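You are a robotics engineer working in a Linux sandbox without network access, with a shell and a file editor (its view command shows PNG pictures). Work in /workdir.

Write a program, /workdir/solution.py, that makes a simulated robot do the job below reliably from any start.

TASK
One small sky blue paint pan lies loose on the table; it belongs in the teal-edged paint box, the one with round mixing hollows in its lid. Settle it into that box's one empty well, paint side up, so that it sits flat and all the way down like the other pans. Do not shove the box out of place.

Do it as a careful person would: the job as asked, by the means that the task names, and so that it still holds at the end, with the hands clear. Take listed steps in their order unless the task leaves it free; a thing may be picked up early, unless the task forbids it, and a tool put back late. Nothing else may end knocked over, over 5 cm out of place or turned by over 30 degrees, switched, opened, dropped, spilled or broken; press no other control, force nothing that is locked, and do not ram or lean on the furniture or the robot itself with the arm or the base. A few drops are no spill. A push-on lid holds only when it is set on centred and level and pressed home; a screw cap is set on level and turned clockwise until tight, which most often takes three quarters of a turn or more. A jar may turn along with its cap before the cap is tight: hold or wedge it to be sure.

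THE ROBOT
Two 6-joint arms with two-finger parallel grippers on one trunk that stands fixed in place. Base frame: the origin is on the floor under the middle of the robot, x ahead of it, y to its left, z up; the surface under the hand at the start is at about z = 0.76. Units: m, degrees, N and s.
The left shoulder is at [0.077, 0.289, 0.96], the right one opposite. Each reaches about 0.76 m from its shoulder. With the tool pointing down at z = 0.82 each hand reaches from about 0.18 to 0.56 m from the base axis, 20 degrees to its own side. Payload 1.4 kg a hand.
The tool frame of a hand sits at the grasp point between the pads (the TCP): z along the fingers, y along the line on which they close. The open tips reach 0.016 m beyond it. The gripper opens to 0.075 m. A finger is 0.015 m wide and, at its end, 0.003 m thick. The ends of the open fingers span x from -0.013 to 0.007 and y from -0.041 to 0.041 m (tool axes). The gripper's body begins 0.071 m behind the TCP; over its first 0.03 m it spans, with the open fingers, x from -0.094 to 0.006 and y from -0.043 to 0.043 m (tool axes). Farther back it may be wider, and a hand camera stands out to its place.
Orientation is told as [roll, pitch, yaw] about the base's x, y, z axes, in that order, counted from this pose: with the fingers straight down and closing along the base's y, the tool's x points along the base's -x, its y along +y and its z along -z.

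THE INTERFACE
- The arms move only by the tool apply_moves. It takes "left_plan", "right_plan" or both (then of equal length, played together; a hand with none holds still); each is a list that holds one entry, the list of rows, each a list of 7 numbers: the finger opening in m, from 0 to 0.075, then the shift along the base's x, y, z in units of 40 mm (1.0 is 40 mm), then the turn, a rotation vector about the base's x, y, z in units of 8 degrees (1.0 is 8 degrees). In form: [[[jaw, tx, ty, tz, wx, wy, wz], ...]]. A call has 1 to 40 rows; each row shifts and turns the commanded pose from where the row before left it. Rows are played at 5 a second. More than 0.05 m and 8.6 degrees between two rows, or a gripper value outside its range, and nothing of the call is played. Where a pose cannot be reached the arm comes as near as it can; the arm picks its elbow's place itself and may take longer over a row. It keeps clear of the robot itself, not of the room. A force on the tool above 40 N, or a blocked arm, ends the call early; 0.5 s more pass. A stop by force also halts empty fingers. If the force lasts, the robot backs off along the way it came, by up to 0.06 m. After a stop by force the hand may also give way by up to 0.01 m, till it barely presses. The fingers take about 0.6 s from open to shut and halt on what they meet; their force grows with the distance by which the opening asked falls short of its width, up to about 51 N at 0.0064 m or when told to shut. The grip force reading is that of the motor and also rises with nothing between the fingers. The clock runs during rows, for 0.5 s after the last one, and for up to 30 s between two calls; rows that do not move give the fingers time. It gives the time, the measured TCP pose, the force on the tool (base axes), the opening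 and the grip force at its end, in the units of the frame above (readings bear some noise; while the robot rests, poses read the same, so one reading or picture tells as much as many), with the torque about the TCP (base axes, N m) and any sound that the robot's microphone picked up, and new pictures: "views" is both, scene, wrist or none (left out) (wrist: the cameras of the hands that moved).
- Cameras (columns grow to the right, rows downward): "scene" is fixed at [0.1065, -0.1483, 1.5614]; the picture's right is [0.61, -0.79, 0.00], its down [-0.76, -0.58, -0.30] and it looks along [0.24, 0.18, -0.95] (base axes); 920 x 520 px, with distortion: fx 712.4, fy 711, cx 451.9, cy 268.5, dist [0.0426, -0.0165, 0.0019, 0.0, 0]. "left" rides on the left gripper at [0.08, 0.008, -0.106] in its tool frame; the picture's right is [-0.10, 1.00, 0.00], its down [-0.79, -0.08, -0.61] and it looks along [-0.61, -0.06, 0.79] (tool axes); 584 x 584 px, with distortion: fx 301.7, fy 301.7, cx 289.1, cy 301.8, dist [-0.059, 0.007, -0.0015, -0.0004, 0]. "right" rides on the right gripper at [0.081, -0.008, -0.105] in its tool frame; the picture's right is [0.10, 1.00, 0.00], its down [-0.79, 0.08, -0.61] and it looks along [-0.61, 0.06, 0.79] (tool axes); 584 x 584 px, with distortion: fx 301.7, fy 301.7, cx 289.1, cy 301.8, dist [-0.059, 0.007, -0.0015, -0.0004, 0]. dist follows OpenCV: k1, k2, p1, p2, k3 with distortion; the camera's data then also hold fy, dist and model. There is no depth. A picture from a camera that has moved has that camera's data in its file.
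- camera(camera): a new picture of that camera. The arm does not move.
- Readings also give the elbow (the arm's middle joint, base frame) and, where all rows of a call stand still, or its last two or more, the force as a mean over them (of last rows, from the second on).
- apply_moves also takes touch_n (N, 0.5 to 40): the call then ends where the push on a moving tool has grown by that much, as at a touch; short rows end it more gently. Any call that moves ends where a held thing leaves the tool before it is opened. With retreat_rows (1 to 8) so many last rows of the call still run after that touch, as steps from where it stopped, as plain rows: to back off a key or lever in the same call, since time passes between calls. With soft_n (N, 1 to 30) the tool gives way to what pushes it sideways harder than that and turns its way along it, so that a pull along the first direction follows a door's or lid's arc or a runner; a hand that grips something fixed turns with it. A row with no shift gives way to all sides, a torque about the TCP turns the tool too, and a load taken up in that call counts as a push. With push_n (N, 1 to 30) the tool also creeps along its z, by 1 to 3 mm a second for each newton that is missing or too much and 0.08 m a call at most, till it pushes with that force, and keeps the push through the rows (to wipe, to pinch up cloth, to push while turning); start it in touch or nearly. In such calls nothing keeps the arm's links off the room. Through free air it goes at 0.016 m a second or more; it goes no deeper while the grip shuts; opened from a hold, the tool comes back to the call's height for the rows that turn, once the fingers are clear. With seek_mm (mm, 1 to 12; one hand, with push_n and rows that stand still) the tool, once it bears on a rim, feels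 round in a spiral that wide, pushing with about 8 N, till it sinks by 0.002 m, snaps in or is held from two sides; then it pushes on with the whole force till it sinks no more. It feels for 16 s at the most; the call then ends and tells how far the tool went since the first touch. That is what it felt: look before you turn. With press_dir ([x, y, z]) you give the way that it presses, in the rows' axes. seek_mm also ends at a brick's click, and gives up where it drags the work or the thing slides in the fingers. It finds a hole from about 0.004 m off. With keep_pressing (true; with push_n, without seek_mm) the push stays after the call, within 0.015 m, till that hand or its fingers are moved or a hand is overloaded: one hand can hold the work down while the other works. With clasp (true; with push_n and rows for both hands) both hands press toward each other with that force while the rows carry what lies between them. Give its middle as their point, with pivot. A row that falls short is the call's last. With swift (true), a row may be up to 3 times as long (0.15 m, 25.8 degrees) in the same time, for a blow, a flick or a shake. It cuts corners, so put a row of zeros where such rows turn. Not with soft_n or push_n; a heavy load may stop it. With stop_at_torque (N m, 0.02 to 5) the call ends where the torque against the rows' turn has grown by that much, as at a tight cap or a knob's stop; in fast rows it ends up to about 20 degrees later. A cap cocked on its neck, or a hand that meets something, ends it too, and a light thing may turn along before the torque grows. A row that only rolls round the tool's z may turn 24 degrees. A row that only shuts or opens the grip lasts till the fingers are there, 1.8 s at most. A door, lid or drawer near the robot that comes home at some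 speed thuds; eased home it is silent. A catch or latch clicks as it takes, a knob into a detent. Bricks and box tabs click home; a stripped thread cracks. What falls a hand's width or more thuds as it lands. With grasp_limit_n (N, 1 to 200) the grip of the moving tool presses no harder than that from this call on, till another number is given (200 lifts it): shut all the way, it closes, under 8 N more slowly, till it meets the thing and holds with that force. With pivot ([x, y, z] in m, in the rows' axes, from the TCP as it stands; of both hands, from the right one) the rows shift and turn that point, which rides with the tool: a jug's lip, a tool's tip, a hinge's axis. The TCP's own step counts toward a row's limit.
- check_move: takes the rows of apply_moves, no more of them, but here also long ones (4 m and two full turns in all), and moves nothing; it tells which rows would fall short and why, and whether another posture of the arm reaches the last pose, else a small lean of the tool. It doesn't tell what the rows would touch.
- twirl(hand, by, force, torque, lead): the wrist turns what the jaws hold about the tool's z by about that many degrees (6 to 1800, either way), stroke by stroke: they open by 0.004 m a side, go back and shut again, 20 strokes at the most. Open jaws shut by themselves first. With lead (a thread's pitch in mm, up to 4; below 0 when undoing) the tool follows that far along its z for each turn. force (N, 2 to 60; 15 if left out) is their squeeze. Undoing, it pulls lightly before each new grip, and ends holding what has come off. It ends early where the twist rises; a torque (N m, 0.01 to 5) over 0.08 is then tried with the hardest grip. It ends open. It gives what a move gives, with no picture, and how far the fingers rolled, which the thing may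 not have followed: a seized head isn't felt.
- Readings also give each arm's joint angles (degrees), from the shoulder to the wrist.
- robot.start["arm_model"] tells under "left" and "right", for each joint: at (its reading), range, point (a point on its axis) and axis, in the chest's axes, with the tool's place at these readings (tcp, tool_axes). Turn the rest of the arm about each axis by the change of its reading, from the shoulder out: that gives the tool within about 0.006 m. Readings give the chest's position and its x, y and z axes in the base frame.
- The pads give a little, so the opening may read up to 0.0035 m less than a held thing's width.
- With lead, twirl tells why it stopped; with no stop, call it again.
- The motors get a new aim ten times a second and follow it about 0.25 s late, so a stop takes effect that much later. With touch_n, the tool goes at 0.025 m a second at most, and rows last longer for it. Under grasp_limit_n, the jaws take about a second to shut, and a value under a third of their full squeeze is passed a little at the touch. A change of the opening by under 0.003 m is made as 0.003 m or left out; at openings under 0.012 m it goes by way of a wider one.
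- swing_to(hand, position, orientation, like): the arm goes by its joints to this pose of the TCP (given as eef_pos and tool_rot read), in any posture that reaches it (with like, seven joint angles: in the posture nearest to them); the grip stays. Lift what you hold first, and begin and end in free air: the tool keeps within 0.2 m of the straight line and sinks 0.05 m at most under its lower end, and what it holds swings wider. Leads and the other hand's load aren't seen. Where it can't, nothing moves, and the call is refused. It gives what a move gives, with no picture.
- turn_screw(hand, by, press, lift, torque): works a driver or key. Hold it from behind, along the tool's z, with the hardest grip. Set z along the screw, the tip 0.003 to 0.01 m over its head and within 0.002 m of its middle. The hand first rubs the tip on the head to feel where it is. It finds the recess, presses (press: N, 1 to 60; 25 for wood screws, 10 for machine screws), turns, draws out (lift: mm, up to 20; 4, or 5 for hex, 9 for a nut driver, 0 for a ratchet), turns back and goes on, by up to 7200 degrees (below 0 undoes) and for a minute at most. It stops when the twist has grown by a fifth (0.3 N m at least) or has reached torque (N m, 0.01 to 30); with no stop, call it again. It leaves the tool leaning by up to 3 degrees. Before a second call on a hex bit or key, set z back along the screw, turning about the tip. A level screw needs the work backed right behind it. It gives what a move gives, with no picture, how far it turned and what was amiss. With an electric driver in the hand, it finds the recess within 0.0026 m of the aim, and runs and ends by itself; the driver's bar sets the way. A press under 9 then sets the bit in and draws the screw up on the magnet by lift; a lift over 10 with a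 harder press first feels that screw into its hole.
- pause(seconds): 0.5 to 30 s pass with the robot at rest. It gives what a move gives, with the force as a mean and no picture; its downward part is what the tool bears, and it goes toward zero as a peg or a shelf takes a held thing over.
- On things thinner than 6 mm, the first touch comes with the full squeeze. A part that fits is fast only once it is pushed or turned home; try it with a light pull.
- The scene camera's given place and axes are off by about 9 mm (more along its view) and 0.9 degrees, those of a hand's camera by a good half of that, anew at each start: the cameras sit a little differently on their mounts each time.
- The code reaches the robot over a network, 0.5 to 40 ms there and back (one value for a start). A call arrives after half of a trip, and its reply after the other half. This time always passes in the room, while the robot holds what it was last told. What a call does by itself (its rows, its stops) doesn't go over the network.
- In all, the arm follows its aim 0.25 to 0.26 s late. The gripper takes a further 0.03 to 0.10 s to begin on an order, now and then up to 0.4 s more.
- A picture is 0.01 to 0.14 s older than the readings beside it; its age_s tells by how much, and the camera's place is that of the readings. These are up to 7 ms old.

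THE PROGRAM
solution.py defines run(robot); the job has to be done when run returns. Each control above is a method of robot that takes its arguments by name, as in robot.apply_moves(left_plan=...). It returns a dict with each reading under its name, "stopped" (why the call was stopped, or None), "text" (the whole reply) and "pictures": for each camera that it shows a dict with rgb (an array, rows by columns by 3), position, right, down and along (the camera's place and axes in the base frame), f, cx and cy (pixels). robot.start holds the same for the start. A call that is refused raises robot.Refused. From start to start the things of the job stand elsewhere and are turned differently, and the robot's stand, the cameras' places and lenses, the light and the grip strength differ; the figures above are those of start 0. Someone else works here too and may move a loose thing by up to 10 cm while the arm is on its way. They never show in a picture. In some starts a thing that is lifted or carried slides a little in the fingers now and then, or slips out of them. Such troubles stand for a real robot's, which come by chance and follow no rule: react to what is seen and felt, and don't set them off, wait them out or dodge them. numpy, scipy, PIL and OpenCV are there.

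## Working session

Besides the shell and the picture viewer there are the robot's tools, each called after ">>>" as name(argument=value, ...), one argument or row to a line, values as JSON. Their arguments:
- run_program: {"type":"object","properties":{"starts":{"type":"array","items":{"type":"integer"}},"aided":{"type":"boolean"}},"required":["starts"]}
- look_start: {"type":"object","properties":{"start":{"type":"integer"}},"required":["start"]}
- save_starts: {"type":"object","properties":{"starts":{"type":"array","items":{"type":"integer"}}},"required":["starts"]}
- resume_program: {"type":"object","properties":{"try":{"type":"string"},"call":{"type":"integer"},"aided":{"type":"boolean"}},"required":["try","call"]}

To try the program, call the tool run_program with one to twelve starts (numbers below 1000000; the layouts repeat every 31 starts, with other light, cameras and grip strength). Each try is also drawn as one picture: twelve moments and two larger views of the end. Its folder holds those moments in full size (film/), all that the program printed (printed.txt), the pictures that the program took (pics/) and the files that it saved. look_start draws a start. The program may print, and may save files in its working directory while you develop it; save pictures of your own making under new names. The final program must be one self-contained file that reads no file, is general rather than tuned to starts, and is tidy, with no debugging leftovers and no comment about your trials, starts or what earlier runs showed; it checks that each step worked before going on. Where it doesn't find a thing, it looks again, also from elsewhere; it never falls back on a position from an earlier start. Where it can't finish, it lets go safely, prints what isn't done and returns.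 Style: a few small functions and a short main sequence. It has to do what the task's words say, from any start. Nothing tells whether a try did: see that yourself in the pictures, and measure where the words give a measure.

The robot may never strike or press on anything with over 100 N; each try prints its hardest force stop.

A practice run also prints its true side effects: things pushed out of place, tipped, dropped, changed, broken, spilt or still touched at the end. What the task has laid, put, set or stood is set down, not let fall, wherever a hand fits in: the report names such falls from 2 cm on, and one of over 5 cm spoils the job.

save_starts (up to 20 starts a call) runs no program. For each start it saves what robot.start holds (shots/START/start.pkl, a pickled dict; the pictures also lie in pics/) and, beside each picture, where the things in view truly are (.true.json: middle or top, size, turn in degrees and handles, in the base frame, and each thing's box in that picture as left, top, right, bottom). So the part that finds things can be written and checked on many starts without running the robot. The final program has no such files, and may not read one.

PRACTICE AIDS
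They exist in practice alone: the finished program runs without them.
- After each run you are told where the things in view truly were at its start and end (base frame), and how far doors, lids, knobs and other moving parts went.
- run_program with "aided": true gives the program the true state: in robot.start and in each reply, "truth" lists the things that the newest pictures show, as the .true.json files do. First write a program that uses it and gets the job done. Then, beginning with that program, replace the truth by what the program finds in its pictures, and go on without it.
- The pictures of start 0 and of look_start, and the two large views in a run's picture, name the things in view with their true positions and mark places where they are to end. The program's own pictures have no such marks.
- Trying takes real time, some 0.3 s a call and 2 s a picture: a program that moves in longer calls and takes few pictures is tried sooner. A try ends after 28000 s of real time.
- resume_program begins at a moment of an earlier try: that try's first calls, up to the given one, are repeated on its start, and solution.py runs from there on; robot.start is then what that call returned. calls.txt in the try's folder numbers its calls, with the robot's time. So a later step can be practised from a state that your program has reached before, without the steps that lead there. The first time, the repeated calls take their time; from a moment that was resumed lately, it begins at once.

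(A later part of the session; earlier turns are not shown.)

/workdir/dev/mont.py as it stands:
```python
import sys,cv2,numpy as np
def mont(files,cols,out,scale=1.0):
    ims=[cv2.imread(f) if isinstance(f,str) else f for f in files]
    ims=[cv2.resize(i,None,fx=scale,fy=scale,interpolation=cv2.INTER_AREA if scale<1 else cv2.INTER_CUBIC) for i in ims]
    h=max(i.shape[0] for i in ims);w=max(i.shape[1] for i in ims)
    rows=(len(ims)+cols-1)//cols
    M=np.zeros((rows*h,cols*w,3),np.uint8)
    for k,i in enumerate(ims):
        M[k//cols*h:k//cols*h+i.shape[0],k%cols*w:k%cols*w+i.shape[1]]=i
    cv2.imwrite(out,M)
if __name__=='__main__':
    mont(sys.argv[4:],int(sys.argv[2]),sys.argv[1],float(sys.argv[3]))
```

```bash
cd /workdir && ls && ls runs && cat src/a_geo.py && cat src/b_vis.py
```

```text
dev
pics
runs
shots
solution.py
src
start0
003_start0
004_start1
005_start1
006_start1
006_start2
007_start6
008_start6
009_start22
"""Settle the loose sky blue paint pan into the empty well of the teal-edged paint box.

The arms' readings are too coarse for a well with under a millimetre of play, so the box is the
ruler: its grid of wells gives the true pose of a hand camera, and its white lid shows where the
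fingertips are in that camera. The pan is first laid square beside the box, then taken by its
upper half, lowered into the well and checked.

Poses are 4 x 4 matrices. The frame of a hand lies between the ends of its fingers, with z toward
the wrist and the camera on the -x side. The frames of the box and of the pan lie in the middle of
the grid of wells and of the paint, with z up and x along a pan's long side.
"""
import cv2
import numpy as np
from numpy.linalg import inv, norm
from scipy.optimize import least_squares
from scipy.spatial.transform import Rotation

MM = 0.001
TABLE_Z = 0.76

PAN = np.array([16.7, 14.9, 8.0]) * MM
TRAY_HEIGHT = 19.5 * MM
WELL = np.array([18.3, 16.6]) * MM
WELLS = np.array([[(i - 1.5) * 20.5, (j - 3) * 18.6, 0] for i in range(4) for j in range(7)]) * MM
SLOT = np.array([13.3, 2.8]) * MM
SLOTS = np.array([[-51.3, 8.06 * j - 49.8, 0] for j in range(14)]) * MM
TRAY = np.array([[-64, -75], [55, 87]]) * MM
LID = np.array([[56, -75], [177, 87]]) * MM

TOOL_DOWN = np.diag([-1.0, 1.0, -1.0])
FINGER_END = 16 * MM
TIP_CORNER = np.array([-5.5, 1.7]) * MM
SIGHT_SLANT = 32
JOINTS = [0, 1, 3, 4, 5, 6]
STICTION = np.radians([0.3, 0.8, -0.55, 0.55, 0.35, 0.35])


class Trouble(Exception):
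    """The job cannot go on."""


# ---------------------------------------------------------------- geometry

def pose(rotation=np.eye(3), place=(0, 0, 0)):
    matrix = np.eye(4)
    matrix[:3, :3], matrix[:3, 3] = rotation, place
    return matrix


def shift(x=0.0, y=0.0, z=0.0):
    return pose(place=(x, y, z))


def turn(axes, degrees):
    return pose(Rotation.from_euler(axes, degrees, degrees=True).as_matrix())


def spin(vector):
    """Rotation matrix of a rotation vector in degrees."""
    return Rotation.from_rotvec(vector, degrees=True).as_matrix()


def spin_of(matrix):
    return Rotation.from_matrix(matrix[:3, :3]).as_rotvec(degrees=True)


def yaw_of(frame):
    return np.degrees(np.arctan2(frame[1, 0], frame[0, 0]))


def tilt_of(frame):
    return np.degrees(np.arccos(np.clip(frame[2, 2], -1, 1)))


def levelled(frame):
    return shift(*frame[:3, 3]) @ turn('z', yaw_of(frame))


def apply(frame, points):
    return np.asarray(points) @ frame[:3, :3].T + frame[:3, 3]


def on_plane(points):
    """Points (x, y) as (x, y, 0)."""
    return np.concatenate([points, np.zeros_like(points[..., :1])], -1)


def pierce(plane, rays):
    """Where rays from the camera meet a plane (a pose in the camera), in the plane's x and y."""
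    eye, ways = inv(plane)[:3, 3], rays @ plane[:3, :3]
    return eye[:2] - eye[2] * ways[..., :2] / ways[..., 2:]


# ---------------------------------------------------------------- pictures

class View:
    """A picture with its lens. Planes and things are given as poses in the camera's frame."""

    def __init__(self, picture):
        self.rgb = np.asarray(picture['rgb'], np.float32)
        self.lens = np.array([[picture['f'], 0, picture['cx']],
                              [0, picture.get('fy', picture['f']), picture['cy']], [0, 0, 1.0]])
        self.dist = np.array(picture.get('dist', np.zeros(5)), float)
        axes = np.column_stack([picture['right'], picture['down'], picture['along']])
        self.pose = pose(Rotation.from_matrix(axes).as_matrix(), picture['position'])

    def project(self, points):
        ahead = np.maximum(points[..., 2], 1e-4)
        x, y = (np.clip(points[..., k] / ahead, -1.5, 1.5) for k in (0, 1))
        k1, k2, p1, p2, k3 = self.dist
        r = x * x + y * y
        gain = 1 + r * (k1 + r * (k2 + r * k3))
        u = x * gain + 2 * p1 * x * y + p2 * (r + 2 * x * x)
        v = y * gain + p1 * (r + 2 * y * y) + 2 * p2 * x * y
        return np.stack([u, v], -1) * self.lens.diagonal()[:2] + self.lens[:2, 2]

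    def colours(self, plane, grid):
        pixels = self.project(apply(plane, on_plane(grid))).astype(np.float32)
        return cv2.remap(self.rgb, pixels, None, cv2.INTER_CUBIC).clip(0, 255)

    def flat(self, plane, low, high, step):
        """A part of a plane as seen from straight above, rows along its x."""
        axes = [np.arange(a, b, step) for a, b in zip(low, high)]
        return self.colours(plane, np.stack(np.meshgrid(*axes, indexing='ij'), -1))

    def place(self, model, rays):
        """The pose that puts points of a model on their rays."""
        pixels = self.project(rays)
        _, r, t = cv2.solvePnP(model, pixels, self.lens, self.dist, flags=cv2.SOLVEPNP_SQPNP)
        r, t = cv2.solvePnPRefineLM(model, pixels, self.lens, self.dist, r, t)
        return pose(cv2.Rodrigues(r)[0], t.ravel())


def summit(values, near):
    """Place of the peak beside an index, to a fraction of a step."""
    i = near - 3 + values[near - 3:near + 4].argmax()
    a, b, c = values[i - 1:i + 2]
    return i + np.clip(0.5 * (a - c) / min(a - 2 * b + c, -1e-9), -1, 1)


def find_marks(view, box, reach):
    """Wells and teal slots within reach of where the box would have them: rows of (due, seen)."""
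    step, low = 0.25 * MM, TRAY[0] - 12 * MM
    white = view.flat(box, low, TRAY[1] + 12 * MM, step).min(2)
    slope_x, slope_y = np.gradient(cv2.GaussianBlur(white, (0, 0), 1.0 if reach < 3 * MM else 2.5))
    marks = []
    for places, size, span in ((WELLS, WELL, reach), (SLOTS, SLOT, min(reach, 3.5 * MM))):
        a, b = np.round((size - 0.3 * MM) / 2 / step).astype(int)
        ex, ey = cv2.blur(slope_x, (int(1.2 * b) | 1, 1)), cv2.blur(slope_y, (1, int(1.2 * a) | 1))
        sides = np.stack([-np.roll(ex, a, 0), np.roll(ex, -a, 0), -np.roll(ey, b, 1), np.roll(ey, -b, 1)])
        score, n = np.maximum(sides, 0).prod(0), int(span / step)
        for due in places:
            i, j = np.round((due[:2] - low) / step).astype(int) - n
            patch = score[i:i + 2 * n + 1, j:j + 2 * n + 1]
            i, j = np.add((i, j), np.unravel_index(patch.argmax(), patch.shape))
            if sides[:, i, j].min() > 1.5:
                x = (summit(sides[0, :, j], i) + summit(sides[1, :, j], i)) / 2
                y = (summit(sides[2, i], j) + summit(sides[3, i], j)) / 2
                marks.append([due, on_plane(low + step * np.array([x, y]))])
    return np.reshape(marks, (-1, 2, 3))


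def fit_box(view, box, reaches=(7, 4, 1.5, 1.5)):
    """Refine a pose of the box. Gives it with the number of marks that agree, 0 if it is no fit."""
    for reach in reaches:
        marks = find_marks(view, box, reach * MM)
        if len(marks) >= 12:
            _, agree = cv2.findHomography(marks[:, 0, :2] / MM, marks[:, 1, :2] / MM, cv2.RANSAC,
                                          1.2 if reach > 3 else 0.5)
            marks = marks[agree.ravel() > 0]
        slots = (marks[:, 0, 0] == SLOTS[0, 0]).sum()
        if len(marks) - slots < 10:
            return box, 0
        box = view.place(marks[:, 0].copy(), apply(box, marks[:, 1]))
    close = np.median(norm(marks[:, 0] - marks[:, 1], axis=1)) < 0.4 * MM
    return box, len(marks) if close and slots >= 6 else 0


def framed_spots(view, level):
    """Middles of the pan-sized patches on a plane that are framed in white."""
    low = np.array([0.05, -0.6])
    white = cv2.GaussianBlur(view.flat(level, low, (0.8, 0.6), MM).min(2), (0, 0), 0.6)
    frame = cv2.morphologyEx(white, cv2.MORPH_CLOSE, np.ones((29, 29)))
    ridge = cv2.morphologyEx(white, cv2.MORPH_TOPHAT, np.ones((7, 7)))
    inside = (frame > 100) & (white < 0.85 * frame) & (ridge < 0.2 * frame)
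    room = cv2.GaussianBlur(cv2.distanceTransform(inside.astype(np.uint8), cv2.DIST_L2, 5), (0, 0), 2)
    return low + MM * np.argwhere((room == cv2.dilate(room, np.ones((15, 15)))) & (room > 4) & (room < 10))


def grow_grid(spots, seed):
    """The spots that form a regular grid with the seed, and their rows and columns in it."""
    far = norm(spots - seed, axis=1)
    near = spots[(far > 13 * MM) & (far < 24 * MM)] - seed
    if len(near) < 3:
        return spots[:0], None
    aside = near @ [-near[0, 1], near[0, 0]]
    k = np.abs(aside).argmax()
    index = (spots - seed) @ np.linalg.pinv([near[0], near[k] * np.sign(aside[k])])
    lifted = np.column_stack([spots, np.ones(len(spots))])
    for radius in (0.035, 0.055, 0.08, 0.14):
        whole = np.round(index).astype(int)
        good = (np.abs(index - whole).max(1) < 0.22) & (far < radius)
        if good.sum() < 6 or len(np.unique(whole[good], axis=0)) < 0.9 * good.sum():
            return spots[:0], None
        index = lifted @ np.linalg.lstsq(lifted[good], whole[good], rcond=None)[0]
    return spots[good], whole[good]


def box_guesses(view, rays, index):
    """A pose of the box for each way in which a grid of spots can be laid on its wells."""
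    for _ in range(4):
        index = index @ [[0, 1], [-1, 0]]
        for offset in np.ndindex(8, 14):
            own = index - index.min(0) + offset - (4, 7)
            fits = ((own >= 0) & (own < (4, 7))).all(1)
            if fits.sum() >= max(10, 0.85 * len(own)):
                yield view.place(WELLS[own[fits] @ [7, 1]], rays[fits])


def search_box(view):
    """Look all over the table for the box that has both the wells and the row of teal slots."""
    level = inv(view.pose) @ shift(z=TABLE_Z + TRAY_HEIGHT)
    spots, fits = framed_spots(view, level), [(None, 0)]
    while len(spots) >= 10:
        grid, index = max((grow_grid(spots, seed) for seed in spots), key=lambda g: len(g[0]))
        if len(grid) < 10:
            break
        guesses = box_guesses(view, apply(level, on_plane(grid)), index)
        fits += [fit_box(view, guess, (4, 1.5, 1.5)) for guess in guesses]
        spots = spots[norm(spots[:, None] - grid, axis=2).min(1) > 0.03]
    return max(fits, key=lambda fit: fit[1])


def find_empty_well(view, box):
    """Number of the one well that shows shaded white plastic and no paint, or None."""
    paints = np.array([np.median(view.flat(box, w - 6 * MM, w + 6 * MM, MM), (0, 1)) for w in WELLS[:, :2]])
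    paints /= np.percentile(view.flat(box, *TRAY, 2 * MM), 80, (0, 1))
    light, dark = paints.max(1), paints.min(1)
    bare = np.minimum.reduce([dark - 0.3, 0.85 - dark, 0.5 - (light - dark) / light])
    second, best = np.argsort(bare)[-2:]
    return int(best) if bare[best] > max(bare[second], 0) + 0.03 else None


def find_fingertip(view, near):
    """Ray to the end of a dark finger before a white ground, beside the point where it is due."""
    step, reach = 0.1 * MM, 26 * MM
    plane = near @ turn('y', -SIGHT_SLANT)
    light = view.flat(plane, (-reach, -reach), (reach, reach), step).mean(2)
    dark = (light < np.percentile(light, [2, 80]).mean()).astype(np.uint8)
    dark = cv2.morphologyEx(dark, cv2.MORPH_OPEN, cv2.getStructuringElement(cv2.MORPH_ELLIPSE, (17, 17)))
    pointed = dark * cv2.blur(1.0 - dark, (101, 101), borderType=cv2.BORDER_CONSTANT)
    if pointed.max() < 0.75:
        return None
    finger = np.argwhere(dark)
    finger = finger[norm(finger - np.unravel_index(pointed.argmax(), dark.shape), axis=1) < 50]
    end = finger[:, 0].min()
    if finger[:, 0].max() < end + 40:
        return None
    return apply(plane, [end * step - reach, finger[finger[:, 0] < end + 12, 1].mean() * step - reach, 0])


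def sky_blue(rgb):
    hue, saturation, value = cv2.split(cv2.cvtColor(rgb / 255, cv2.COLOR_RGB2HSV))
    least_hue = np.where(value > 0.93, 176, 194)
    return (hue > least_hue) & (hue < 222) & (saturation > 0.3) & (value > 0.42)


def blue_patches(view, plane, low, high):
    """Poses of the sky blue patches on a plane that have about the outline of the pan."""
    step = 0.7 * MM
    mask = sky_blue(view.flat(plane, low, high, step)).astype(np.uint8)
    mask = cv2.morphologyEx(mask, cv2.MORPH_OPEN, np.ones((5, 5)))
    for outline in cv2.findContours(mask.T.copy(), cv2.RETR_EXTERNAL, cv2.CHAIN_APPROX_NONE)[0]:
        middle, (a, b), angle = cv2.minAreaRect(outline)
        if 9 * MM < min(a, b) * step and max(a, b) * step < 27 * MM and cv2.contourArea(outline) > 0.65 * a * b:
            yield plane @ shift(*(np.add(low, step * np.array(middle)))) @ turn('z', angle + 90 * (a < b))


def paint_edge(view, pan, reach):
    """Rays to points on the four edges of the paint, and the outward normals there."""
    normals = np.repeat([[1, 0], [0, 1], [-1, 0], [0, -1]], 7, 0)
    along = normals @ [[0, 1], [-1, 0]] * np.tile(np.linspace(-0.28, 0.28, 7), 4)[:, None]
    due, offsets = (normals / 2 + along) * PAN[:2], np.linspace(-reach, reach, 31)
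    colours = view.colours(pan, due[:, None] + normals[:, None] * offsets[:, None])
    blue = colours[..., 2] - colours[..., 0]
    inner, outer = blue[:, :4].mean(1, keepdims=True), blue[:, -4:].mean(1, keepdims=True)
    share = np.clip(0.5 + 3 * ((blue - outer) / np.maximum(inner - outer, 1) - 0.5), 0, 1)
    points = due + normals * (share.mean(1, keepdims=True) - 0.5) * 31 / 15 * reach
    clear = (inner - outer > np.maximum(35, 0.4 * inner)).ravel()
    return apply(pan, on_plane(points[clear])), normals[clear]


def fit_pan(view, guess, height_doubt, tilt_doubt=0.01):
    """Refine a pose of the pan from the outline of its paint. Gives it with the misfit."""
    doubt = np.array([0.02, 0.02, height_doubt, tilt_doubt, tilt_doubt, 30])

    def moved(x):
        return guess @ pose(spin(x[3:] * doubt[3:]), x[:3] * doubt[:3])

    def gaps(x):
        return (pierce(moved(x), rays) * normals).sum(1) - np.abs(normals) @ PAN[:2] / 2

    x = np.zeros(6)
    for reach in (3.0, 2.0, 1.5, 1.5):
        rays, normals = paint_edge(view, moved(x), reach * MM)
        if len(rays) < 16:
            return guess, np.inf
        x = least_squares(lambda x: np.r_[gaps(x) / (0.15 * MM), x], x, loss='soft_l1').x
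    return moved(x), np.abs(gaps(x)).mean()
```

```bash
cd /workdir && cat src/c_arm.py && cat src/d_job.py && cat src/z_dev.py && cat dev/mk.sh && cat dev/show.py && cat dev/t1.py
```

```text
# ---------------------------------------------------------------- an arm

class Arm:
    """One arm, with its own idea of where the box is and how far its hand is askew."""

    def __init__(self, robot, side, box):
        self.robot, self.side, self.box, self.reading = robot, side, box, robot.start
        model = robot.start['arm_model'][side]
        chest = pose(np.transpose(robot.start['chest axes']), robot.start['chest position'])
        axes = np.array(model['axis'])[JOINTS] @ chest[:3, :3].T
        self.axes, self.pivots = axes / norm(axes, axis=1)[:, None], apply(chest, model['point'])[JOINTS]
        self.zero, self.limits = np.radians(model['at'])[JOINTS], np.radians(model['range'])[JOINTS]
        self.at_zero = self.read()
        self.order = self.at_zero @ shift(z=FINGER_END)
        self.eye = inv(self.at_zero) @ View(robot.start['pictures'][side]).pose
        self.askew = np.eye(3)
        self.sag = np.zeros(3)
        self.jaw = min(self.opening(), 0.075)
        self.sees_box = False

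    def read(self):
        """The hand's pose as the motors have it."""
        tool = shift(*self.reading[self.side + '_eef_pos']) @ turn('xyz', self.reading[self.side + '_tool_rot'])
        return tool @ shift(z=-FINGER_END)

    def opening(self):
        return self.reading[self.side + '_grip_width']

    def bearing(self, hand):
        """The arm's plane, with which the errors of its joints swing round."""
        x, y, _ = apply(hand, [0.044, 0, 0.15]) - self.pivots[0]
        return spin([0, 0, np.degrees(np.arctan2(y, x))])

    def hand(self):
        """The hand's pose, turned as the pictures of the box have shown it to be."""
        read = self.read()
        plane = self.bearing(read)
        return pose(plane @ self.askew @ plane.T @ read[:3, :3], read[:3, 3])

    def as_read(self, hand):
        plane = self.bearing(hand)
        return pose(plane @ self.askew.T @ plane.T @ hand[:3, :3], hand[:3, 3])

    def forward(self, angles):
        """The hand's pose and its Jacobian at these joint angles."""
        frame, axes, pivots = np.eye(4), [], []
        for axis, pivot, angle in zip(self.axes, self.pivots, angles - self.zero):
            axes.append(frame[:3, :3] @ axis)
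            pivots.append(apply(frame, pivot))
            rotation = cv2.Rodrigues(axis * angle)[0]
            frame = frame @ pose(rotation, pivot - rotation @ pivot)
        hand = frame @ self.at_zero
        return hand, np.hstack([np.cross(axes, hand[:3, 3] - pivots), axes]).T

    def angles(self, hand):
        """Joint angles that give a read pose, or None."""
        angles = self.zero.copy()
        for _ in range(40):
            now, jacobian = self.forward(angles)
            gap = np.r_[hand[:3, 3] - now[:3, 3], np.radians(spin_of(hand @ inv(now)))]
            if norm(gap) < 1e-6:
                return angles
            step = np.linalg.solve(jacobian.T @ jacobian + 1e-6 * np.eye(6), jacobian.T @ gap)
            angles += step * min(1, 0.3 / np.abs(step).max())
        return None

    def leeway(self, hand):
        """Degrees that the joints have left at a pose; below 0 if it is out of reach."""
        angles = self.angles(self.as_read(hand))
        if angles is None:
            return -90.0
        room = np.degrees(np.minimum(angles - self.limits[:, 0], self.limits[:, 1] - angles))
        return min(room.min(), np.degrees(angles[2]) - 35)

    def play(self, path, **options):
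        """Play one row for each read pose of the hand, in the steps that the robot can take."""
        rows = []
        for hand in path:
            tool = hand @ shift(z=FINGER_END)
            step = np.round(tool[:3, 3] - self.order[:3, 3], 4)
            twist = np.round(spin_of(tool @ inv(self.order)), 1)
            self.order = pose(spin(twist) @ self.order[:3, :3], self.order[:3, 3] + step)
            rows.append([float(v) for v in (self.jaw, *step / 0.04, *twist / 8)])
        for first in range(0, len(rows), 40):
            self.reading = self.robot.apply_moves(**{self.side + '_plan': [rows[first:first + 40]]}, **options)
            if self.reading['stopped']:
                self.order = self.read() @ shift(z=FINGER_END)
                note('STOP', self.reading['stopped'])
                return False
        return True

    def line(self, goal, pace):
        start, end = self.order @ shift(z=-FINGER_END), shift(*-self.sag) @ self.as_read(goal)
        a, b = (Rotation.from_matrix(p[:3, :3]).as_euler('xyz', degrees=True) for p in (start, end))
        rows = int(max(norm(end[:3, 3] - start[:3, 3]) / pace, np.abs(b - a).sum() / 7)) + 1
        return [shift(*(start + (end - start) * t)[:3, 3]) @ turn('xyz', a + (b - a) * t)
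                for t in np.arange(1, rows + 1) / rows]

    def move(self, goal, pace=0.025):
        path = self.line(goal, pace)
        return self.play(path + path[-1:])

    def ease(self, goal, pace=0.005, free=True):
        """Go to a pose with a faint, fading shiver, which frees the joints of their friction."""
        path = self.line(goal, pace)
        sizes = np.r_[np.ones(len(path)), np.linspace(1.1, 0.3, 12), 0]
        path += path[-1:] * 13
        angles = self.angles(path[-1])
        if angles is None:
            raise Trouble(f'the {self.side} arm does not reach')
        shiver = self.forward(angles)[1] @ STICTION
        shivers = np.outer(sizes * (-1) ** np.arange(len(sizes), 0, -1), shiver)
        done = self.play([pose(spin(np.degrees(s[3:])) @ p[:3, :3], p[:3, 3] + s[:3]) for p, s in zip(path, shivers)])
        miss = self.read()[:3, 3] - goal[:3, 3]
        note('   ease miss', miss / MM, 'sag', self.sag / MM)
        if done and free:
            self.sag = np.clip(self.sag + 0.4 * miss, -4 * MM, 4 * MM)
        return done

    def set_jaw(self, opening, **options):
        self.jaw = opening
        return self.play([self.order @ shift(z=-FINGER_END)] * 3, **options)

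    def table(self):
        return self.box[2, 3] - TRAY_HEIGHT

    def look(self):
        """Take a picture; if it shows the box, correct the idea of the hand and the box by it."""
        self.play([self.order @ shift(z=-FINGER_END)], views='wrist')
        view = View(self.reading['pictures'][self.side])
        view.pose = self.hand() @ self.eye
        box, marks = max(fit_box(view, inv(view.pose) @ self.box), search_box(view), key=lambda fit: fit[1])
        self.sees_box = marks >= 22
        if self.sees_box:
            read, plane = self.read(), self.bearing(self.read())
            if abs(yaw_of(inv(self.box) @ read @ self.eye @ box)) > 14:
                self.box = levelled(view.pose @ box)
            self.askew = plane.T @ (self.box @ inv(read @ self.eye @ box))[:3, :3] @ plane
            view.pose = self.hand() @ self.eye
            self.box = view.pose @ box
        note('look', self.side, marks, 'hand', self.hand()[:3, 3] / MM, spin_of(self.hand()), 'box', self.box[:3, 3] / MM, 'askew', spin_of(self.askew))
        return view


# ---------------------------------------------------------------- the steps of the job

def first_sight(robot):
    sights = []
    for name in ('scene', 'left', 'right'):
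        view = View(robot.start['pictures'][name])
        box, marks = search_box(view)
        if marks >= 22:
            sights.append(levelled(view.pose @ box))
    box = sights[0]
    box[2, 3] = TABLE_Z + TRAY_HEIGHT
    return box


def park(arm):
    here = arm.hand()
    if here[2, 3] < TABLE_Z + 0.1:
        arm.move(shift(z=TABLE_Z + 0.12 - here[2, 3]) @ here)
    arm.move(shift(0.27, 0.33 * np.sign(arm.pivots[0, 1]), TABLE_Z + 0.19))


def face_lid(arm, distance):
    """Hold the fingertips between the camera and the middle of the lid."""
    lid = shift(*apply(arm.box, on_plane(LID.mean(0))))
    toward = yaw_of(arm.bearing(lid))
    back = shift(*spin([0, -SIGHT_SLANT, 0]) @ [0, 0, distance])
    poses = [lid @ turn('yz', (-lean, yaw)) @ back for lean, yaw in ((0, 0), (10, toward), (20, toward), (28, toward))]
    arm.move(next((p for p in poses if arm.leeway(p) > 3), poses[-1]))


def camera_place(arm, view):
    """Where the camera sits on the hand, if the picture shows both fingertips."""
    half = arm.opening() / 2 + TIP_CORNER[1]
    rays = [find_fingertip(view, inv(arm.eye) @ shift(TIP_CORNER[0], y)) for y in (-half, half)]
    if any(ray is None for ray in rays):
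        return None
    a, b = np.array(rays) @ arm.eye[:3, :3].T
    (s, t), misfit = np.linalg.lstsq(np.column_stack([-a, b]), [0, 2 * half, 0], rcond=None)[:2]
    note('eye', ((TIP_CORNER[0], 0, 0) - (s * a + t * b) / 2) / MM, np.sqrt(misfit) / MM)
    return (TIP_CORNER[0], 0, 0) - (s * a + t * b) / 2 if np.sqrt(misfit) < 2.5 * MM else None


def learn_fingertips(arm):
    """Find the camera's place on the hand from two pictures of the fingertips that agree."""
    face_lid(arm, 0.14)
    arm.look()
    places = []
    for distance, arm.jaw in ((0.06, 0.06), (0.05, 0.072), (0.055, 0.05), (0.045, 0.066), (0.07, 0.045)):
        face_lid(arm, distance)
        place = camera_place(arm, arm.look())
        if place is None:
            continue
        places.append(place)
        alike = [p for p in places if norm(p - place) < 1.5 * MM]
        if len(alike) >= 2:
            change = np.mean(alike, 0) - arm.eye[:3, 3]
            arm.eye, arm.box = shift(*change) @ arm.eye, shift(*arm.hand()[:3, :3] @ change) @ arm.box
            return
    raise Trouble('the fingertips could not be made out')


def true_pan(robot):
    for name in ('scene', 'left', 'right'):
        for t in robot.camera(camera=name)['truth']:
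            if t['name'] == 'used sky blue paint pan':
                return shift(*t['centre']) @ shift(z=4 * MM) @ turn('z', t['yaw'] + 90)


def see_pan(arm, near, reach=0.03):
    view = arm.look()
    plane = inv(view.pose) @ shift(*near[:2, 3], arm.table() + PAN[2])
    for guess in blue_patches(view, plane, (-reach, -reach), (reach, reach)):
        free, m2 = fit_pan(view, guess, 0.02)
        pan, misfit = fit_pan(view, guess, 1e-5)
        keep(pan=pan, free=free, cam=view.pose, eye=arm.eye.copy(), sees=arm.sees_box)
        note('pan', (view.pose @ pan)[:3, 3] / MM, yaw_of(view.pose @ pan), misfit / MM, 'free', (inv(pan) @ free)[:3, 3] / MM, m2 / MM)
        if m2 < 0.3 * MM:
            return view.pose @ (pan if arm.sees_box else free)


def experiment(robot, arm, well):
    pan = true_pan(robot)
    arm.jaw = 0.032
    grip = max((turn('z', k) for k in (0, 180)), key=lambda g: arm.leeway(pan @ g))
    arm.move(shift(z=0.06) @ pan @ grip)
    arm.move(shift(z=0.03) @ pan @ grip)
    arm.set_jaw(arm.jaw)
    pan = true_pan(robot)
    for height in (0.04, 0.02, 0.004, -0.004, -0.004):
        grip = max((turn('z', k) for k in (0, 180)), key=lambda g: arm.leeway(pan @ g))
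        arm.ease(shift(z=height) @ pan @ grip)
        pan = see_pan(arm, pan)
        note('pan in hand', (inv(arm.hand()) @ pan)[:3, 3] / MM, spin_of(inv(arm.hand()) @ pan))
    arm.set_jaw(0.0, grasp_limit_n=20)
    note('grip', arm.opening() / MM, arm.reading[arm.side + '_grip_force'])
    pan = see_pan(arm, pan)
    held = min((inv(arm.hand()) @ pan @ turn('z', k) for k in (0, 180)), key=lambda h: abs(yaw_of(h)))
    note('held', held[:3, 3] / MM, spin_of(held))

    def check():
        view = arm.look()
        a, m = fit_pan(view, inv(arm.eye) @ held, 1e-5)
        b, m2 = fit_pan(view, inv(arm.eye) @ held, 0.01, 10)
        keep(pan=a, cam=view.pose, eye=arm.eye.copy())
        a, b = arm.eye @ a, arm.eye @ b
        e = inv(arm.box @ shift(*WELLS[well])) @ arm.hand() @ a
        note('  now', a[:3, 3] / MM, m / MM, 'free', b[:3, 3] / MM, spin_of(b), m2 / MM, 'IN WELL', e[:3, 3] / MM, spin_of(e), arm.opening() / MM)
        return e
    arm.move(shift(z=0.035) @ arm.hand(), 0.008)
    check()
    for height in (20, 13, 10, 10, 10, 10, 10, 10):
        arm.ease(arm.box @ shift(*WELLS[well]) @ shift(z=height * MM) @ inv(held), 0.01)
        e = check()
        if height == 10 and np.abs(e[:2, 3]).max() < 0.4 * MM:
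            break
    arm.ease(arm.box @ shift(*WELLS[well]) @ shift(z=held[2, 3]) @ inv(held), 0.001, free=False)
    check()
    if arm.read()[2,3]-arm.order[2,3]+FINGER_END>0.003: return
    arm.set_jaw(0.021)
    check()
    arm.ease(shift(z=0.012) @ arm.hand(), 0.003)
    arm.set_jaw(0.04)
    arm.look()
    arm.move(shift(z=0.04) @ arm.hand())
    arm.look()


def run(robot):
    box = first_sight(robot)
    left, right = Arm(robot, 'left', box), Arm(robot, 'right', box)
    view = right.look()
    well = find_empty_well(view, inv(view.pose) @ right.box)
    note('well', well)
    park(left)
    learn_fingertips(right)
    experiment(robot, right, 12)

import pickle as _pickle
np.set_printoptions(precision=2, suppress=True, linewidth=250, floatmode='fixed')
_LOG = []
def note(*a):
    print(f'[{len(_LOG)}]', *[f'{x:.2f}' if isinstance(x, (float, np.floating)) else x for x in a], file=_OUT, flush=True)
def keep(**kw):
    _LOG[-1].update(kw)
class _Spy:
    def __init__(s, robot):
        s._r = robot; s.start = robot.start; s.Refused = robot.Refused; s.last = None
    def __getattr__(s, name):
        def call(**kw):
            r = getattr(s._r, name)(**kw)
            _LOG.append(dict(r, call=name, args=kw))
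            for t in (r.get('truth') or []) if r.get('pictures') else []:
                if t['name'] == 'used sky blue paint pan':
                    k = (t['centre'], t['yaw'], t['tilt'])
                    if k != s.last: note('      TRUE', *k)
                    s.last = k
            return r
        return call
_run = run
def run(robot):
    global _OUT
    _OUT = open('notes.txt', 'w')
    try:
        _run(_Spy(robot))
    finally:
        _pickle.dump([robot.start] + _LOG, open('log.pkl', 'wb'))
cd /workdir; cat src/a_geo.py src/b_vis.py src/c_arm.py src/d_job.py $1 src/z_dev.py > solution.py
import sys,pickle,glob,cv2,numpy as np
sys.path.insert(0,'/workdir/dev')
from mont import mont
# usage: run idx,idx,... [half-size] [scale] [cols]
d=sorted(glob.glob(f'/workdir/runs/{sys.argv[1]}'))[-1]
L=pickle.load(open(d+'/log.pkl','rb'))
hs=int(sys.argv[3]) if len(sys.argv)>3 else 0;sc=float(sys.argv[4]) if len(sys.argv)>4 else 1
ims=[]
for k in map(int,sys.argv[2].split(',')):
    for c,p in L[k]['pictures'].items():
        im=p['rgb'][...,::-1]
        if hs and c!='scene': im=im[max(0,265-hs):265+hs,292-hs:292+hs]
        im=cv2.resize(im,None,fx=sc,fy=sc,interpolation=cv2.INTER_CUBIC if sc>1 else cv2.INTER_AREA)
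        cv2.putText(im,f'{k}',(4,16),0,0.55,(0,255,0),2);ims.append(im)
mont(ims,int(sys.argv[5]) if len(sys.argv)>5 else min(len(ims),max(1,1700//ims[0].shape[1])),'/tmp/a.png')
import sys,pickle,json,time
sys.path.insert(0,'dev')
from vis import *
np.set_printoptions(precision=1,suppress=True,linewidth=200)
def truth(s):
    T={}
    for c in ['scene','left','right']:
        for t in json.load(open(f'shots/{s}/pics/000_{c}.true.json'))['things']: T[t['name']]=t
    return T
if __name__=='__main__':
  out={}
  for s in range(40):
    st=pickle.load(open(f'shots/{s}/start.pkl','rb'));T=truth(s)
    w=T['sky blue well of the used paint box']['top']
    B=pose(t=(w[0]+0.01005,w[1]-0.0371,TABLE_Z+TRAY_H))
    o=f'{s:2d}'
    for c in ['scene','right','left']:
        v=View(st['pictures'][c]);t0=time.time()
        r=search_box(v)
        if r[1]==0: o+=f' | {c} none';continue
        cam=B@inv(r[0]);out[s,c]=r
        o+=f" | {c} n{r[1]} {((v.read@r[0])[:3,3]-B[:3,3])*1000} {Rot.from_matrix(cam[:3,:3]@v.read[:3,:3].T).as_rotvec(degrees=True)}"
    print(o,flush=True)
  print(time.time()-t0)
  pickle.dump(out,open('/tmp/boxes.pkl','wb'))
```

View /workdir/start0/pics/000_scene.png

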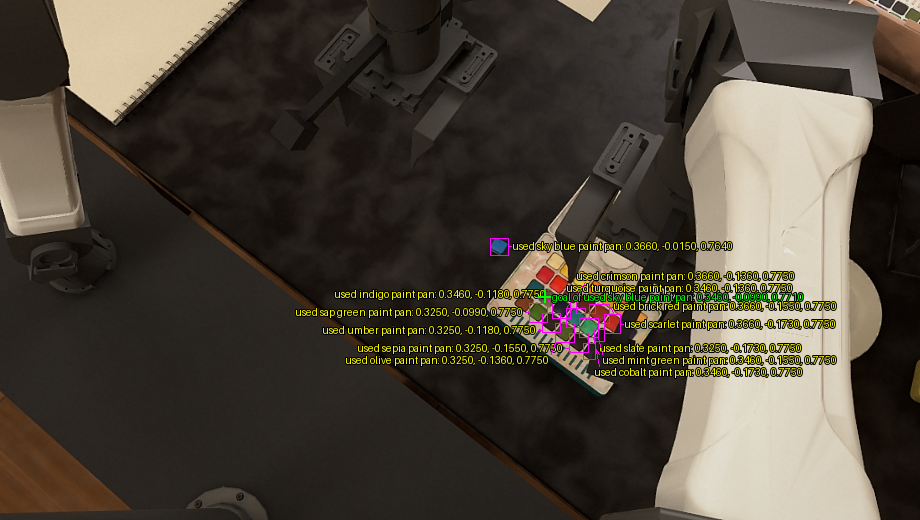

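```bash
cd /workdir && cat runs/009_start22/notes.txt; ls runs/009_start22; python3 - <<'E'
import pickle
L=pickle.load(open('runs/009_start22/log.pkl','rb'))
print([i for i,l in enumerate(L) if l.get('pictures')])
E
cat shots/0/pics/000_scene.true.json | head -c 3000
```

```text
[1]       TRUE [0.334, 0.033, 0.764] 94.00 0
[1] look right 41 hand [ 339.56 -201.66  946.30] [3.21 0.27 0.37] box [ 307.01 -133.31  781.79] askew [ 3.40 -0.55  0.28]
[1] well None
[4] look right 42 hand [ 346.65 -129.09  903.03] [-2.25  1.27 -0.27] box [ 303.93 -137.71  779.88] askew [ 1.88  1.44 -0.10]
[6] look right 0 hand [ 390.22 -132.61  834.42] [-0.01 -0.50 -0.33] box [ 303.93 -137.71  779.88] askew [ 1.88  1.44 -0.10]
[6] eye [-80.80  -6.23 124.33] [0.20]
[8] look right 0 hand [ 393.14 -133.16  824.32] [-0.19 -0.21 -0.02] box [ 303.93 -137.71  779.88] askew [ 1.88  1.44 -0.10]
[10] look right 0 hand [ 391.70 -133.36  824.81] [-0.19  0.29 -0.01] box [ 303.93 -137.71  779.88] askew [ 1.88  1.44 -0.10]
[10] eye [-81.04  -6.24 123.85] [0.10]
[15]       TRUE [0.428, 0.062, 0.764] 99.00 0
calls.txt
film
film.png
log.pkl
notes.txt
pics
printed.txt
solution.py
[0, 1, 4, 6, 8, 10, 11, 15]
{"time_s": 0.0, "things": [{"name": "used sky blue paint pan", "centre": [0.366, -0.015, 0.764], "size": [0.015, 0.017, 0.008], "yaw": -172.0, "tilt": 0, "foot_top_z": [0.76, 0.768], "box": [490, 238, 508, 255]}, {"name": "sky blue well of the used paint box", "top": [0.346, -0.099, 0.771], "size": [0.017, 0.018], "yaw": -90.0}, {"name": "used sepia paint pan", "centre": [0.325, -0.155, 0.775], "size": [0.015, 0.017, 0.008], "yaw": -90.0, "tilt": 0, "foot_top_z": [0.771, 0.779], "box": [569, 333, 588, 352]}, {"name": "used slate paint pan", "centre": [0.325, -0.173, 0.775], "size": [0.015, 0.017, 0.008], "yaw":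 -90.0, "tilt": 0, "foot_top_z": [0.771, 0.779], "box": [583, 343, 595, 359]}, {"name": "used olive paint pan", "centre": [0.325, -0.136, 0.775], "size": [0.015, 0.017, 0.008], "yaw": -90.0, "tilt": 0, "foot_top_z": [0.771, 0.779], "box": [555, 323, 574, 342]}, {"name": "used black paint pan", "centre": [0.325, -0.192, 0.775], "size": [0.015, 0.017, 0.008], "yaw": -90.0, "tilt": 0, "foot_top_z": [0.771, 0.779]}, {"name": "used mint green paint pan", "centre": [0.346, -0.155, 0.775], "size": [0.015, 0.017, 0.008], "yaw": -90.0, "tilt": 0, "foot_top_z": [0.771, 0.779], "box": [579, 318, 598, 337]}, {"name": "used cobalt paint pan", "centre": [0.346, -0.173, 0.775], "size": [0.015, 0.017, 0.008], "yaw": -90.0, "tilt": 0, "foot_top_z": [0.771, 0.779], "box": [594, 329, 604, 341]}, {"name": "used umber paint pan", "centre": [0.325, -0.118, 0.775], "size": [0.015, 0.017, 0.008], "yaw": -90.0, "tilt": 0, "foot_top_z": [0.771, 0.779], "box": [542, 313, 560, 332]}, {"name": "used turquoise paint pan", "centre": [0.346, -0.136, 0.775], "size": [0.015, 0.017, 0.008], "yaw": -90.0, "tilt": 0, "foot_top_z": [0.771, 0.779], "box": [566, 308, 585, 327]}, {"name": "used deep green paint pan", "centre": [0.346, -0.192, 0.775], "size": [0.015, 0.017, 0.008], "yaw": -90.0, "tilt": 0, "foot_top_z": [0.771, 0.779]}, {"name": "used indigo paint pan", "centre": [0.346, -0.118, 0.775], "size": [0.015, 0.017, 0.008], "yaw": -90.0, "tilt": 0, "foot_top_z": [0.771, 0.779], "box": [552, 299, 570, 318]}, {"name": "used brick red paint pan", "centre": [0.366, -0.155, 0.775], "size": [0.015, 0.017, 0.008], "yaw": -90.0, "tilt": 0, "foot_top_z": [0.771, 0.779], "box": [589, 304, 609, 323]}, {"name": "used scarlet paint pan", "centre": [0.366, -0.173, 0.775], "size": [0.015, 0.017, 0.008], "yaw": -90.0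, "tilt": 0, "foot_top_z": [0.771, 0.779], "box": [604, 314, 620, 333]}, {"name": "used sap green paint pan", "centre": [0.325, -0.099, 0.775], "size": [0.015, 0.017, 0.008], "yaw": -90.0, "tilt": 0, "foot_top_z": [0.771, 0.779], "box": [529, 303, 547, 322]}, {"name": "used crimson paint pan", "centre": [0.366, -0.136, 0.775], "size": [0.015, 0.017, 0.008], "yaw": -90.0, "tilt": 0, "foot_top_z": [0.771, 0.779], "box": [576, 295, 595, 313]}]}
```

```bash
cd /workdir && python3 dev/show.py '009*' 1,4,6,8,10 0 0.9 3; cat runs/008_start6/notes.txt; ls runs/008_start6 runs/005_start1 runs/006_start1
```

```text
[1]       TRUE [0.292, -0.024, 0.764] 60.00 0
[1] look right 39 hand [ 319.40 -230.76  981.70] [ 2.15  2.13 -5.87] box [ 305.70 -171.89  771.68] askew [ 2.08  1.74 -5.86]
[1] well None
[4] look right 42 hand [ 358.63 -164.72  874.42] [-2.33 -0.70 -0.50] box [ 309.51 -179.01  770.14] askew [-0.25  2.00 -6.21]
[6] look right 0 hand [ 393.27 -171.12  821.61] [0.01 0.06 0.20] box [ 309.51 -179.01  770.14] askew [-0.25  2.00 -6.21]
[6] eye [-64.53 -18.29 101.97] [1.41]
[11]       TRUE [0.218, -0.013, 0.764] 55.00 0
[13] look right 0 hand [218.46 -13.67 806.51] [  0.09  -0.01 -35.21] box [ 323.69 -190.19  750.34] askew [-0.25  2.00 -6.21]
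[13] pan [225.02 -20.69 738.84] 146.47 0.20 free [2.61 0.50 5.91] 0.03
[13] pan in hand [  6.83  -2.61 -61.75] [   0.03   -0.13 -178.25]
[15] look right 0 hand [222.27 -19.78 765.31] [  0.09  -0.00 -33.41] box [ 323.69 -190.19  750.34] askew [-0.25  2.00 -6.21]
[15] pan [226.29 -20.32 738.84] 146.05 0.23 free [2.50 0.77 4.71] 0.05
[15] pan in hand [  1.15   0.99 -21.76] [ -0.04   0.13 179.08]
[17] look right 0 hand [223.78 -16.60 761.92] [  0.65   0.45 -34.03] box [ 323.69 -190.19  750.34] askew [-0.25  2.00 -6.21]
[17] pan [224.44 -19.51 738.84] 146.54 0.18 free [1.92 0.48 3.66] 0.06
[17] pan in hand [  0.47  -2.70 -19.39] [   0.95   -0.76 -179.37]
[19] look right 0 hand [223.43 -16.36 761.62] [  1.05   1.08 -33.86] box [ 323.69 -190.19  750.34] askew [-0.25  2.00 -6.21]
[19] pan [223.60 -18.90 738.84] 146.28 0.17 free [1.62 0.44 3.21] 0.06
[19] pan in hand [  0.38  -2.68 -19.54] [   2.07   -1.07 -179.77]
[21] look right 0 hand [223.52 -16.46 761.63] [  1.40   1.19 -33.87] box [ 323.69 -190.19  750.34] askew [-0.25  2.00 -6.21]
[21] pan [223.58 -18.79 738.84] 146.50 0.16 free [1.53 0.42 3.05] 0.05
[21] pan in hand [  0.34  -2.66 -19.69] [   2.39   -1.54 -179.66]
[22] grip 0.00 8.30
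[23] look right 0 hand [218.46 -25.05 760.91] [ -0.20   2.23 -33.56] box [ 323.69 -190.19  750.34] askew [-0.25  2.00 -6.21]
[23] pan [223.21 -19.53 738.84] 145.89 0.10 free [0.95 0.37 1.93] 0.04
[23] held [  0.68   7.15 -20.03] [ 0.83 -2.05 -0.50]
[25] look right 0 hand [217.37 -28.93 783.02] [  0.58   2.34 -33.48] box [ 323.69 -190.19  750.34] askew [-0.25  2.00 -6.21]
[25]   now [  0.68   7.15 -20.03] inf free [  0.68   7.15 -20.03] [ 0.83 -2.05 -0.50] inf IN WELL [-90.11 131.37  12.63] [  0.77   0.11 -34.74] 0.00
[27] look right 38 hand [ 314.09 -161.66  782.10] [0.48 2.41 1.47] box [ 323.58 -188.06  747.28] askew [-0.10  1.96 -6.00]
[27]   now [  0.68   7.15 -20.03] inf free [  0.68   7.15 -20.03] [ 0.83 -2.05 -0.50] inf IN WELL [ 0.85 -3.36 14.85] [1.33 0.37 0.20] 0.00
[29] look right 40 hand [ 314.14 -159.60  778.71] [0.32 2.77 1.15] box [ 323.09 -186.65  746.91] askew [-0.08  2.14 -6.22]
[29]   now [  0.68   7.15 -20.03] inf free [  0.68   7.15 -20.03] [ 0.83 -2.05 -0.50] inf IN WELL [ 1.31 -2.76 11.80] [ 1.16  0.73 -0.12] 0.00
[31] look right 40 hand [ 314.06 -158.97  778.60] [-0.11  2.35  1.11] box [ 323.27 -186.43  747.09] askew [-0.20  2.18 -6.27]
[31]   now [  0.68   7.15 -20.03] inf free [  0.68   7.15 -20.03] [ 0.83 -2.05 -0.50] inf IN WELL [ 1.21 -2.50 11.46] [ 0.73  0.31 -0.15] 0.00
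[33] look right 40 hand [ 314.06 -158.56  778.60] [-0.13  2.32  1.07] box [ 323.30 -186.30  747.11] askew [-0.23  2.16 -6.20]
[33]   now [  0.68   7.15 -20.03] inf free [  0.68   7.15 -20.03] [ 0.83 -2.05 -0.50] inf IN WELL [ 1.20 -2.24 11.44] [ 0.70  0.28 -0.18] 0.00
[35] look right 40 hand [ 313.74 -158.42  778.60] [-0.37  2.44  1.00] box [ 322.92 -186.34  747.10] askew [-0.25  2.20 -6.28]
[35]   now [  0.68   7.15 -20.03] inf free [  0.68   7.15 -20.03] [ 0.83 -2.05 -0.50] inf IN WELL [ 1.22 -2.15 11.42] [ 0.47  0.40 -0.25] 0.00
[37] look right 40 hand [ 313.52 -158.11  778.60] [-0.33  2.08  1.03] box [ 322.94 -186.02  747.19] askew [-0.24  2.13 -6.25]
[37]   now [  0.68   7.15 -20.03] inf free [  0.68   7.15 -20.03] [ 0.83 -2.05 -0.50] inf IN WELL [ 1.10 -2.14 11.33] [ 0.50  0.04 -0.22] 0.00
[39] look right 39 hand [ 313.53 -157.90  778.60] [-0.80  2.15  1.03] box [ 322.91 -186.06  747.37] askew [-0.36  2.26 -6.35]
[39]   now [  0.68   7.15 -20.03] inf free [  0.68   7.15 -20.03] [ 0.83 -2.05 -0.50] inf IN WELL [ 1.12 -2.04 11.10] [ 0.03  0.11 -0.21] 0.00
[41] look right 40 hand [ 313.39 -157.69  778.60] [-0.70  1.85  1.16] box [ 323.00 -185.78  747.29] askew [-0.31  2.13 -6.33]
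[41]   now [  0.68   7.15 -20.03] inf free [  0.68   7.15 -20.03] [ 0.83 -2.05 -0.50] inf IN WELL [ 0.98 -2.08 11.18] [ 0.14 -0.19 -0.08] 0.00
[44] look right 40 hand [ 313.35 -156.98  776.80] [-0.42  3.01  1.26] box [ 322.36 -184.91  745.13] askew [-0.24  2.05 -6.31]
[44]   now [  0.68   7.15 -20.03] inf free [  0.68   7.15 -20.03] [ 0.83 -2.05 -0.50] inf IN WELL [ 1.16 -2.14 11.59] [0.43 0.97 0.00] 0.00
[46] look right 38 hand [ 312.96 -155.09  776.80] [-0.15  3.09  0.60] box [ 322.31 -177.65  745.20] askew [-0.19  2.23 -6.26]
[46]   now [  0.68   7.15 -20.03] inf free [  0.68   7.15 -20.03] [ 0.83 -2.05 -0.50] inf IN WELL [ 0.81 -7.42 11.56] [ 0.68  1.04 -0.66] 11.30
[49] look right 38 hand [ 311.57 -150.76  780.41] [1.02 3.38 0.45] box [ 321.66 -177.32  746.93] askew [-0.17  2.33 -6.18]
[51] look right 41 hand [ 308.58 -149.55  811.53] [1.46 4.58 0.42] box [ 320.28 -177.37  746.79] askew [-0.15  2.53 -6.15]
runs/005_start1:
calls.txt
film
film.png
pics
printed.txt
solution.py

runs/006_start1:
calls.txt
film
film.png
log.pkl
pics
printed.txt
solution.py

runs/008_start6:
calls.txt
film
film.png
log.pkl
notes.txt
pics
printed.txt
solution.py
```

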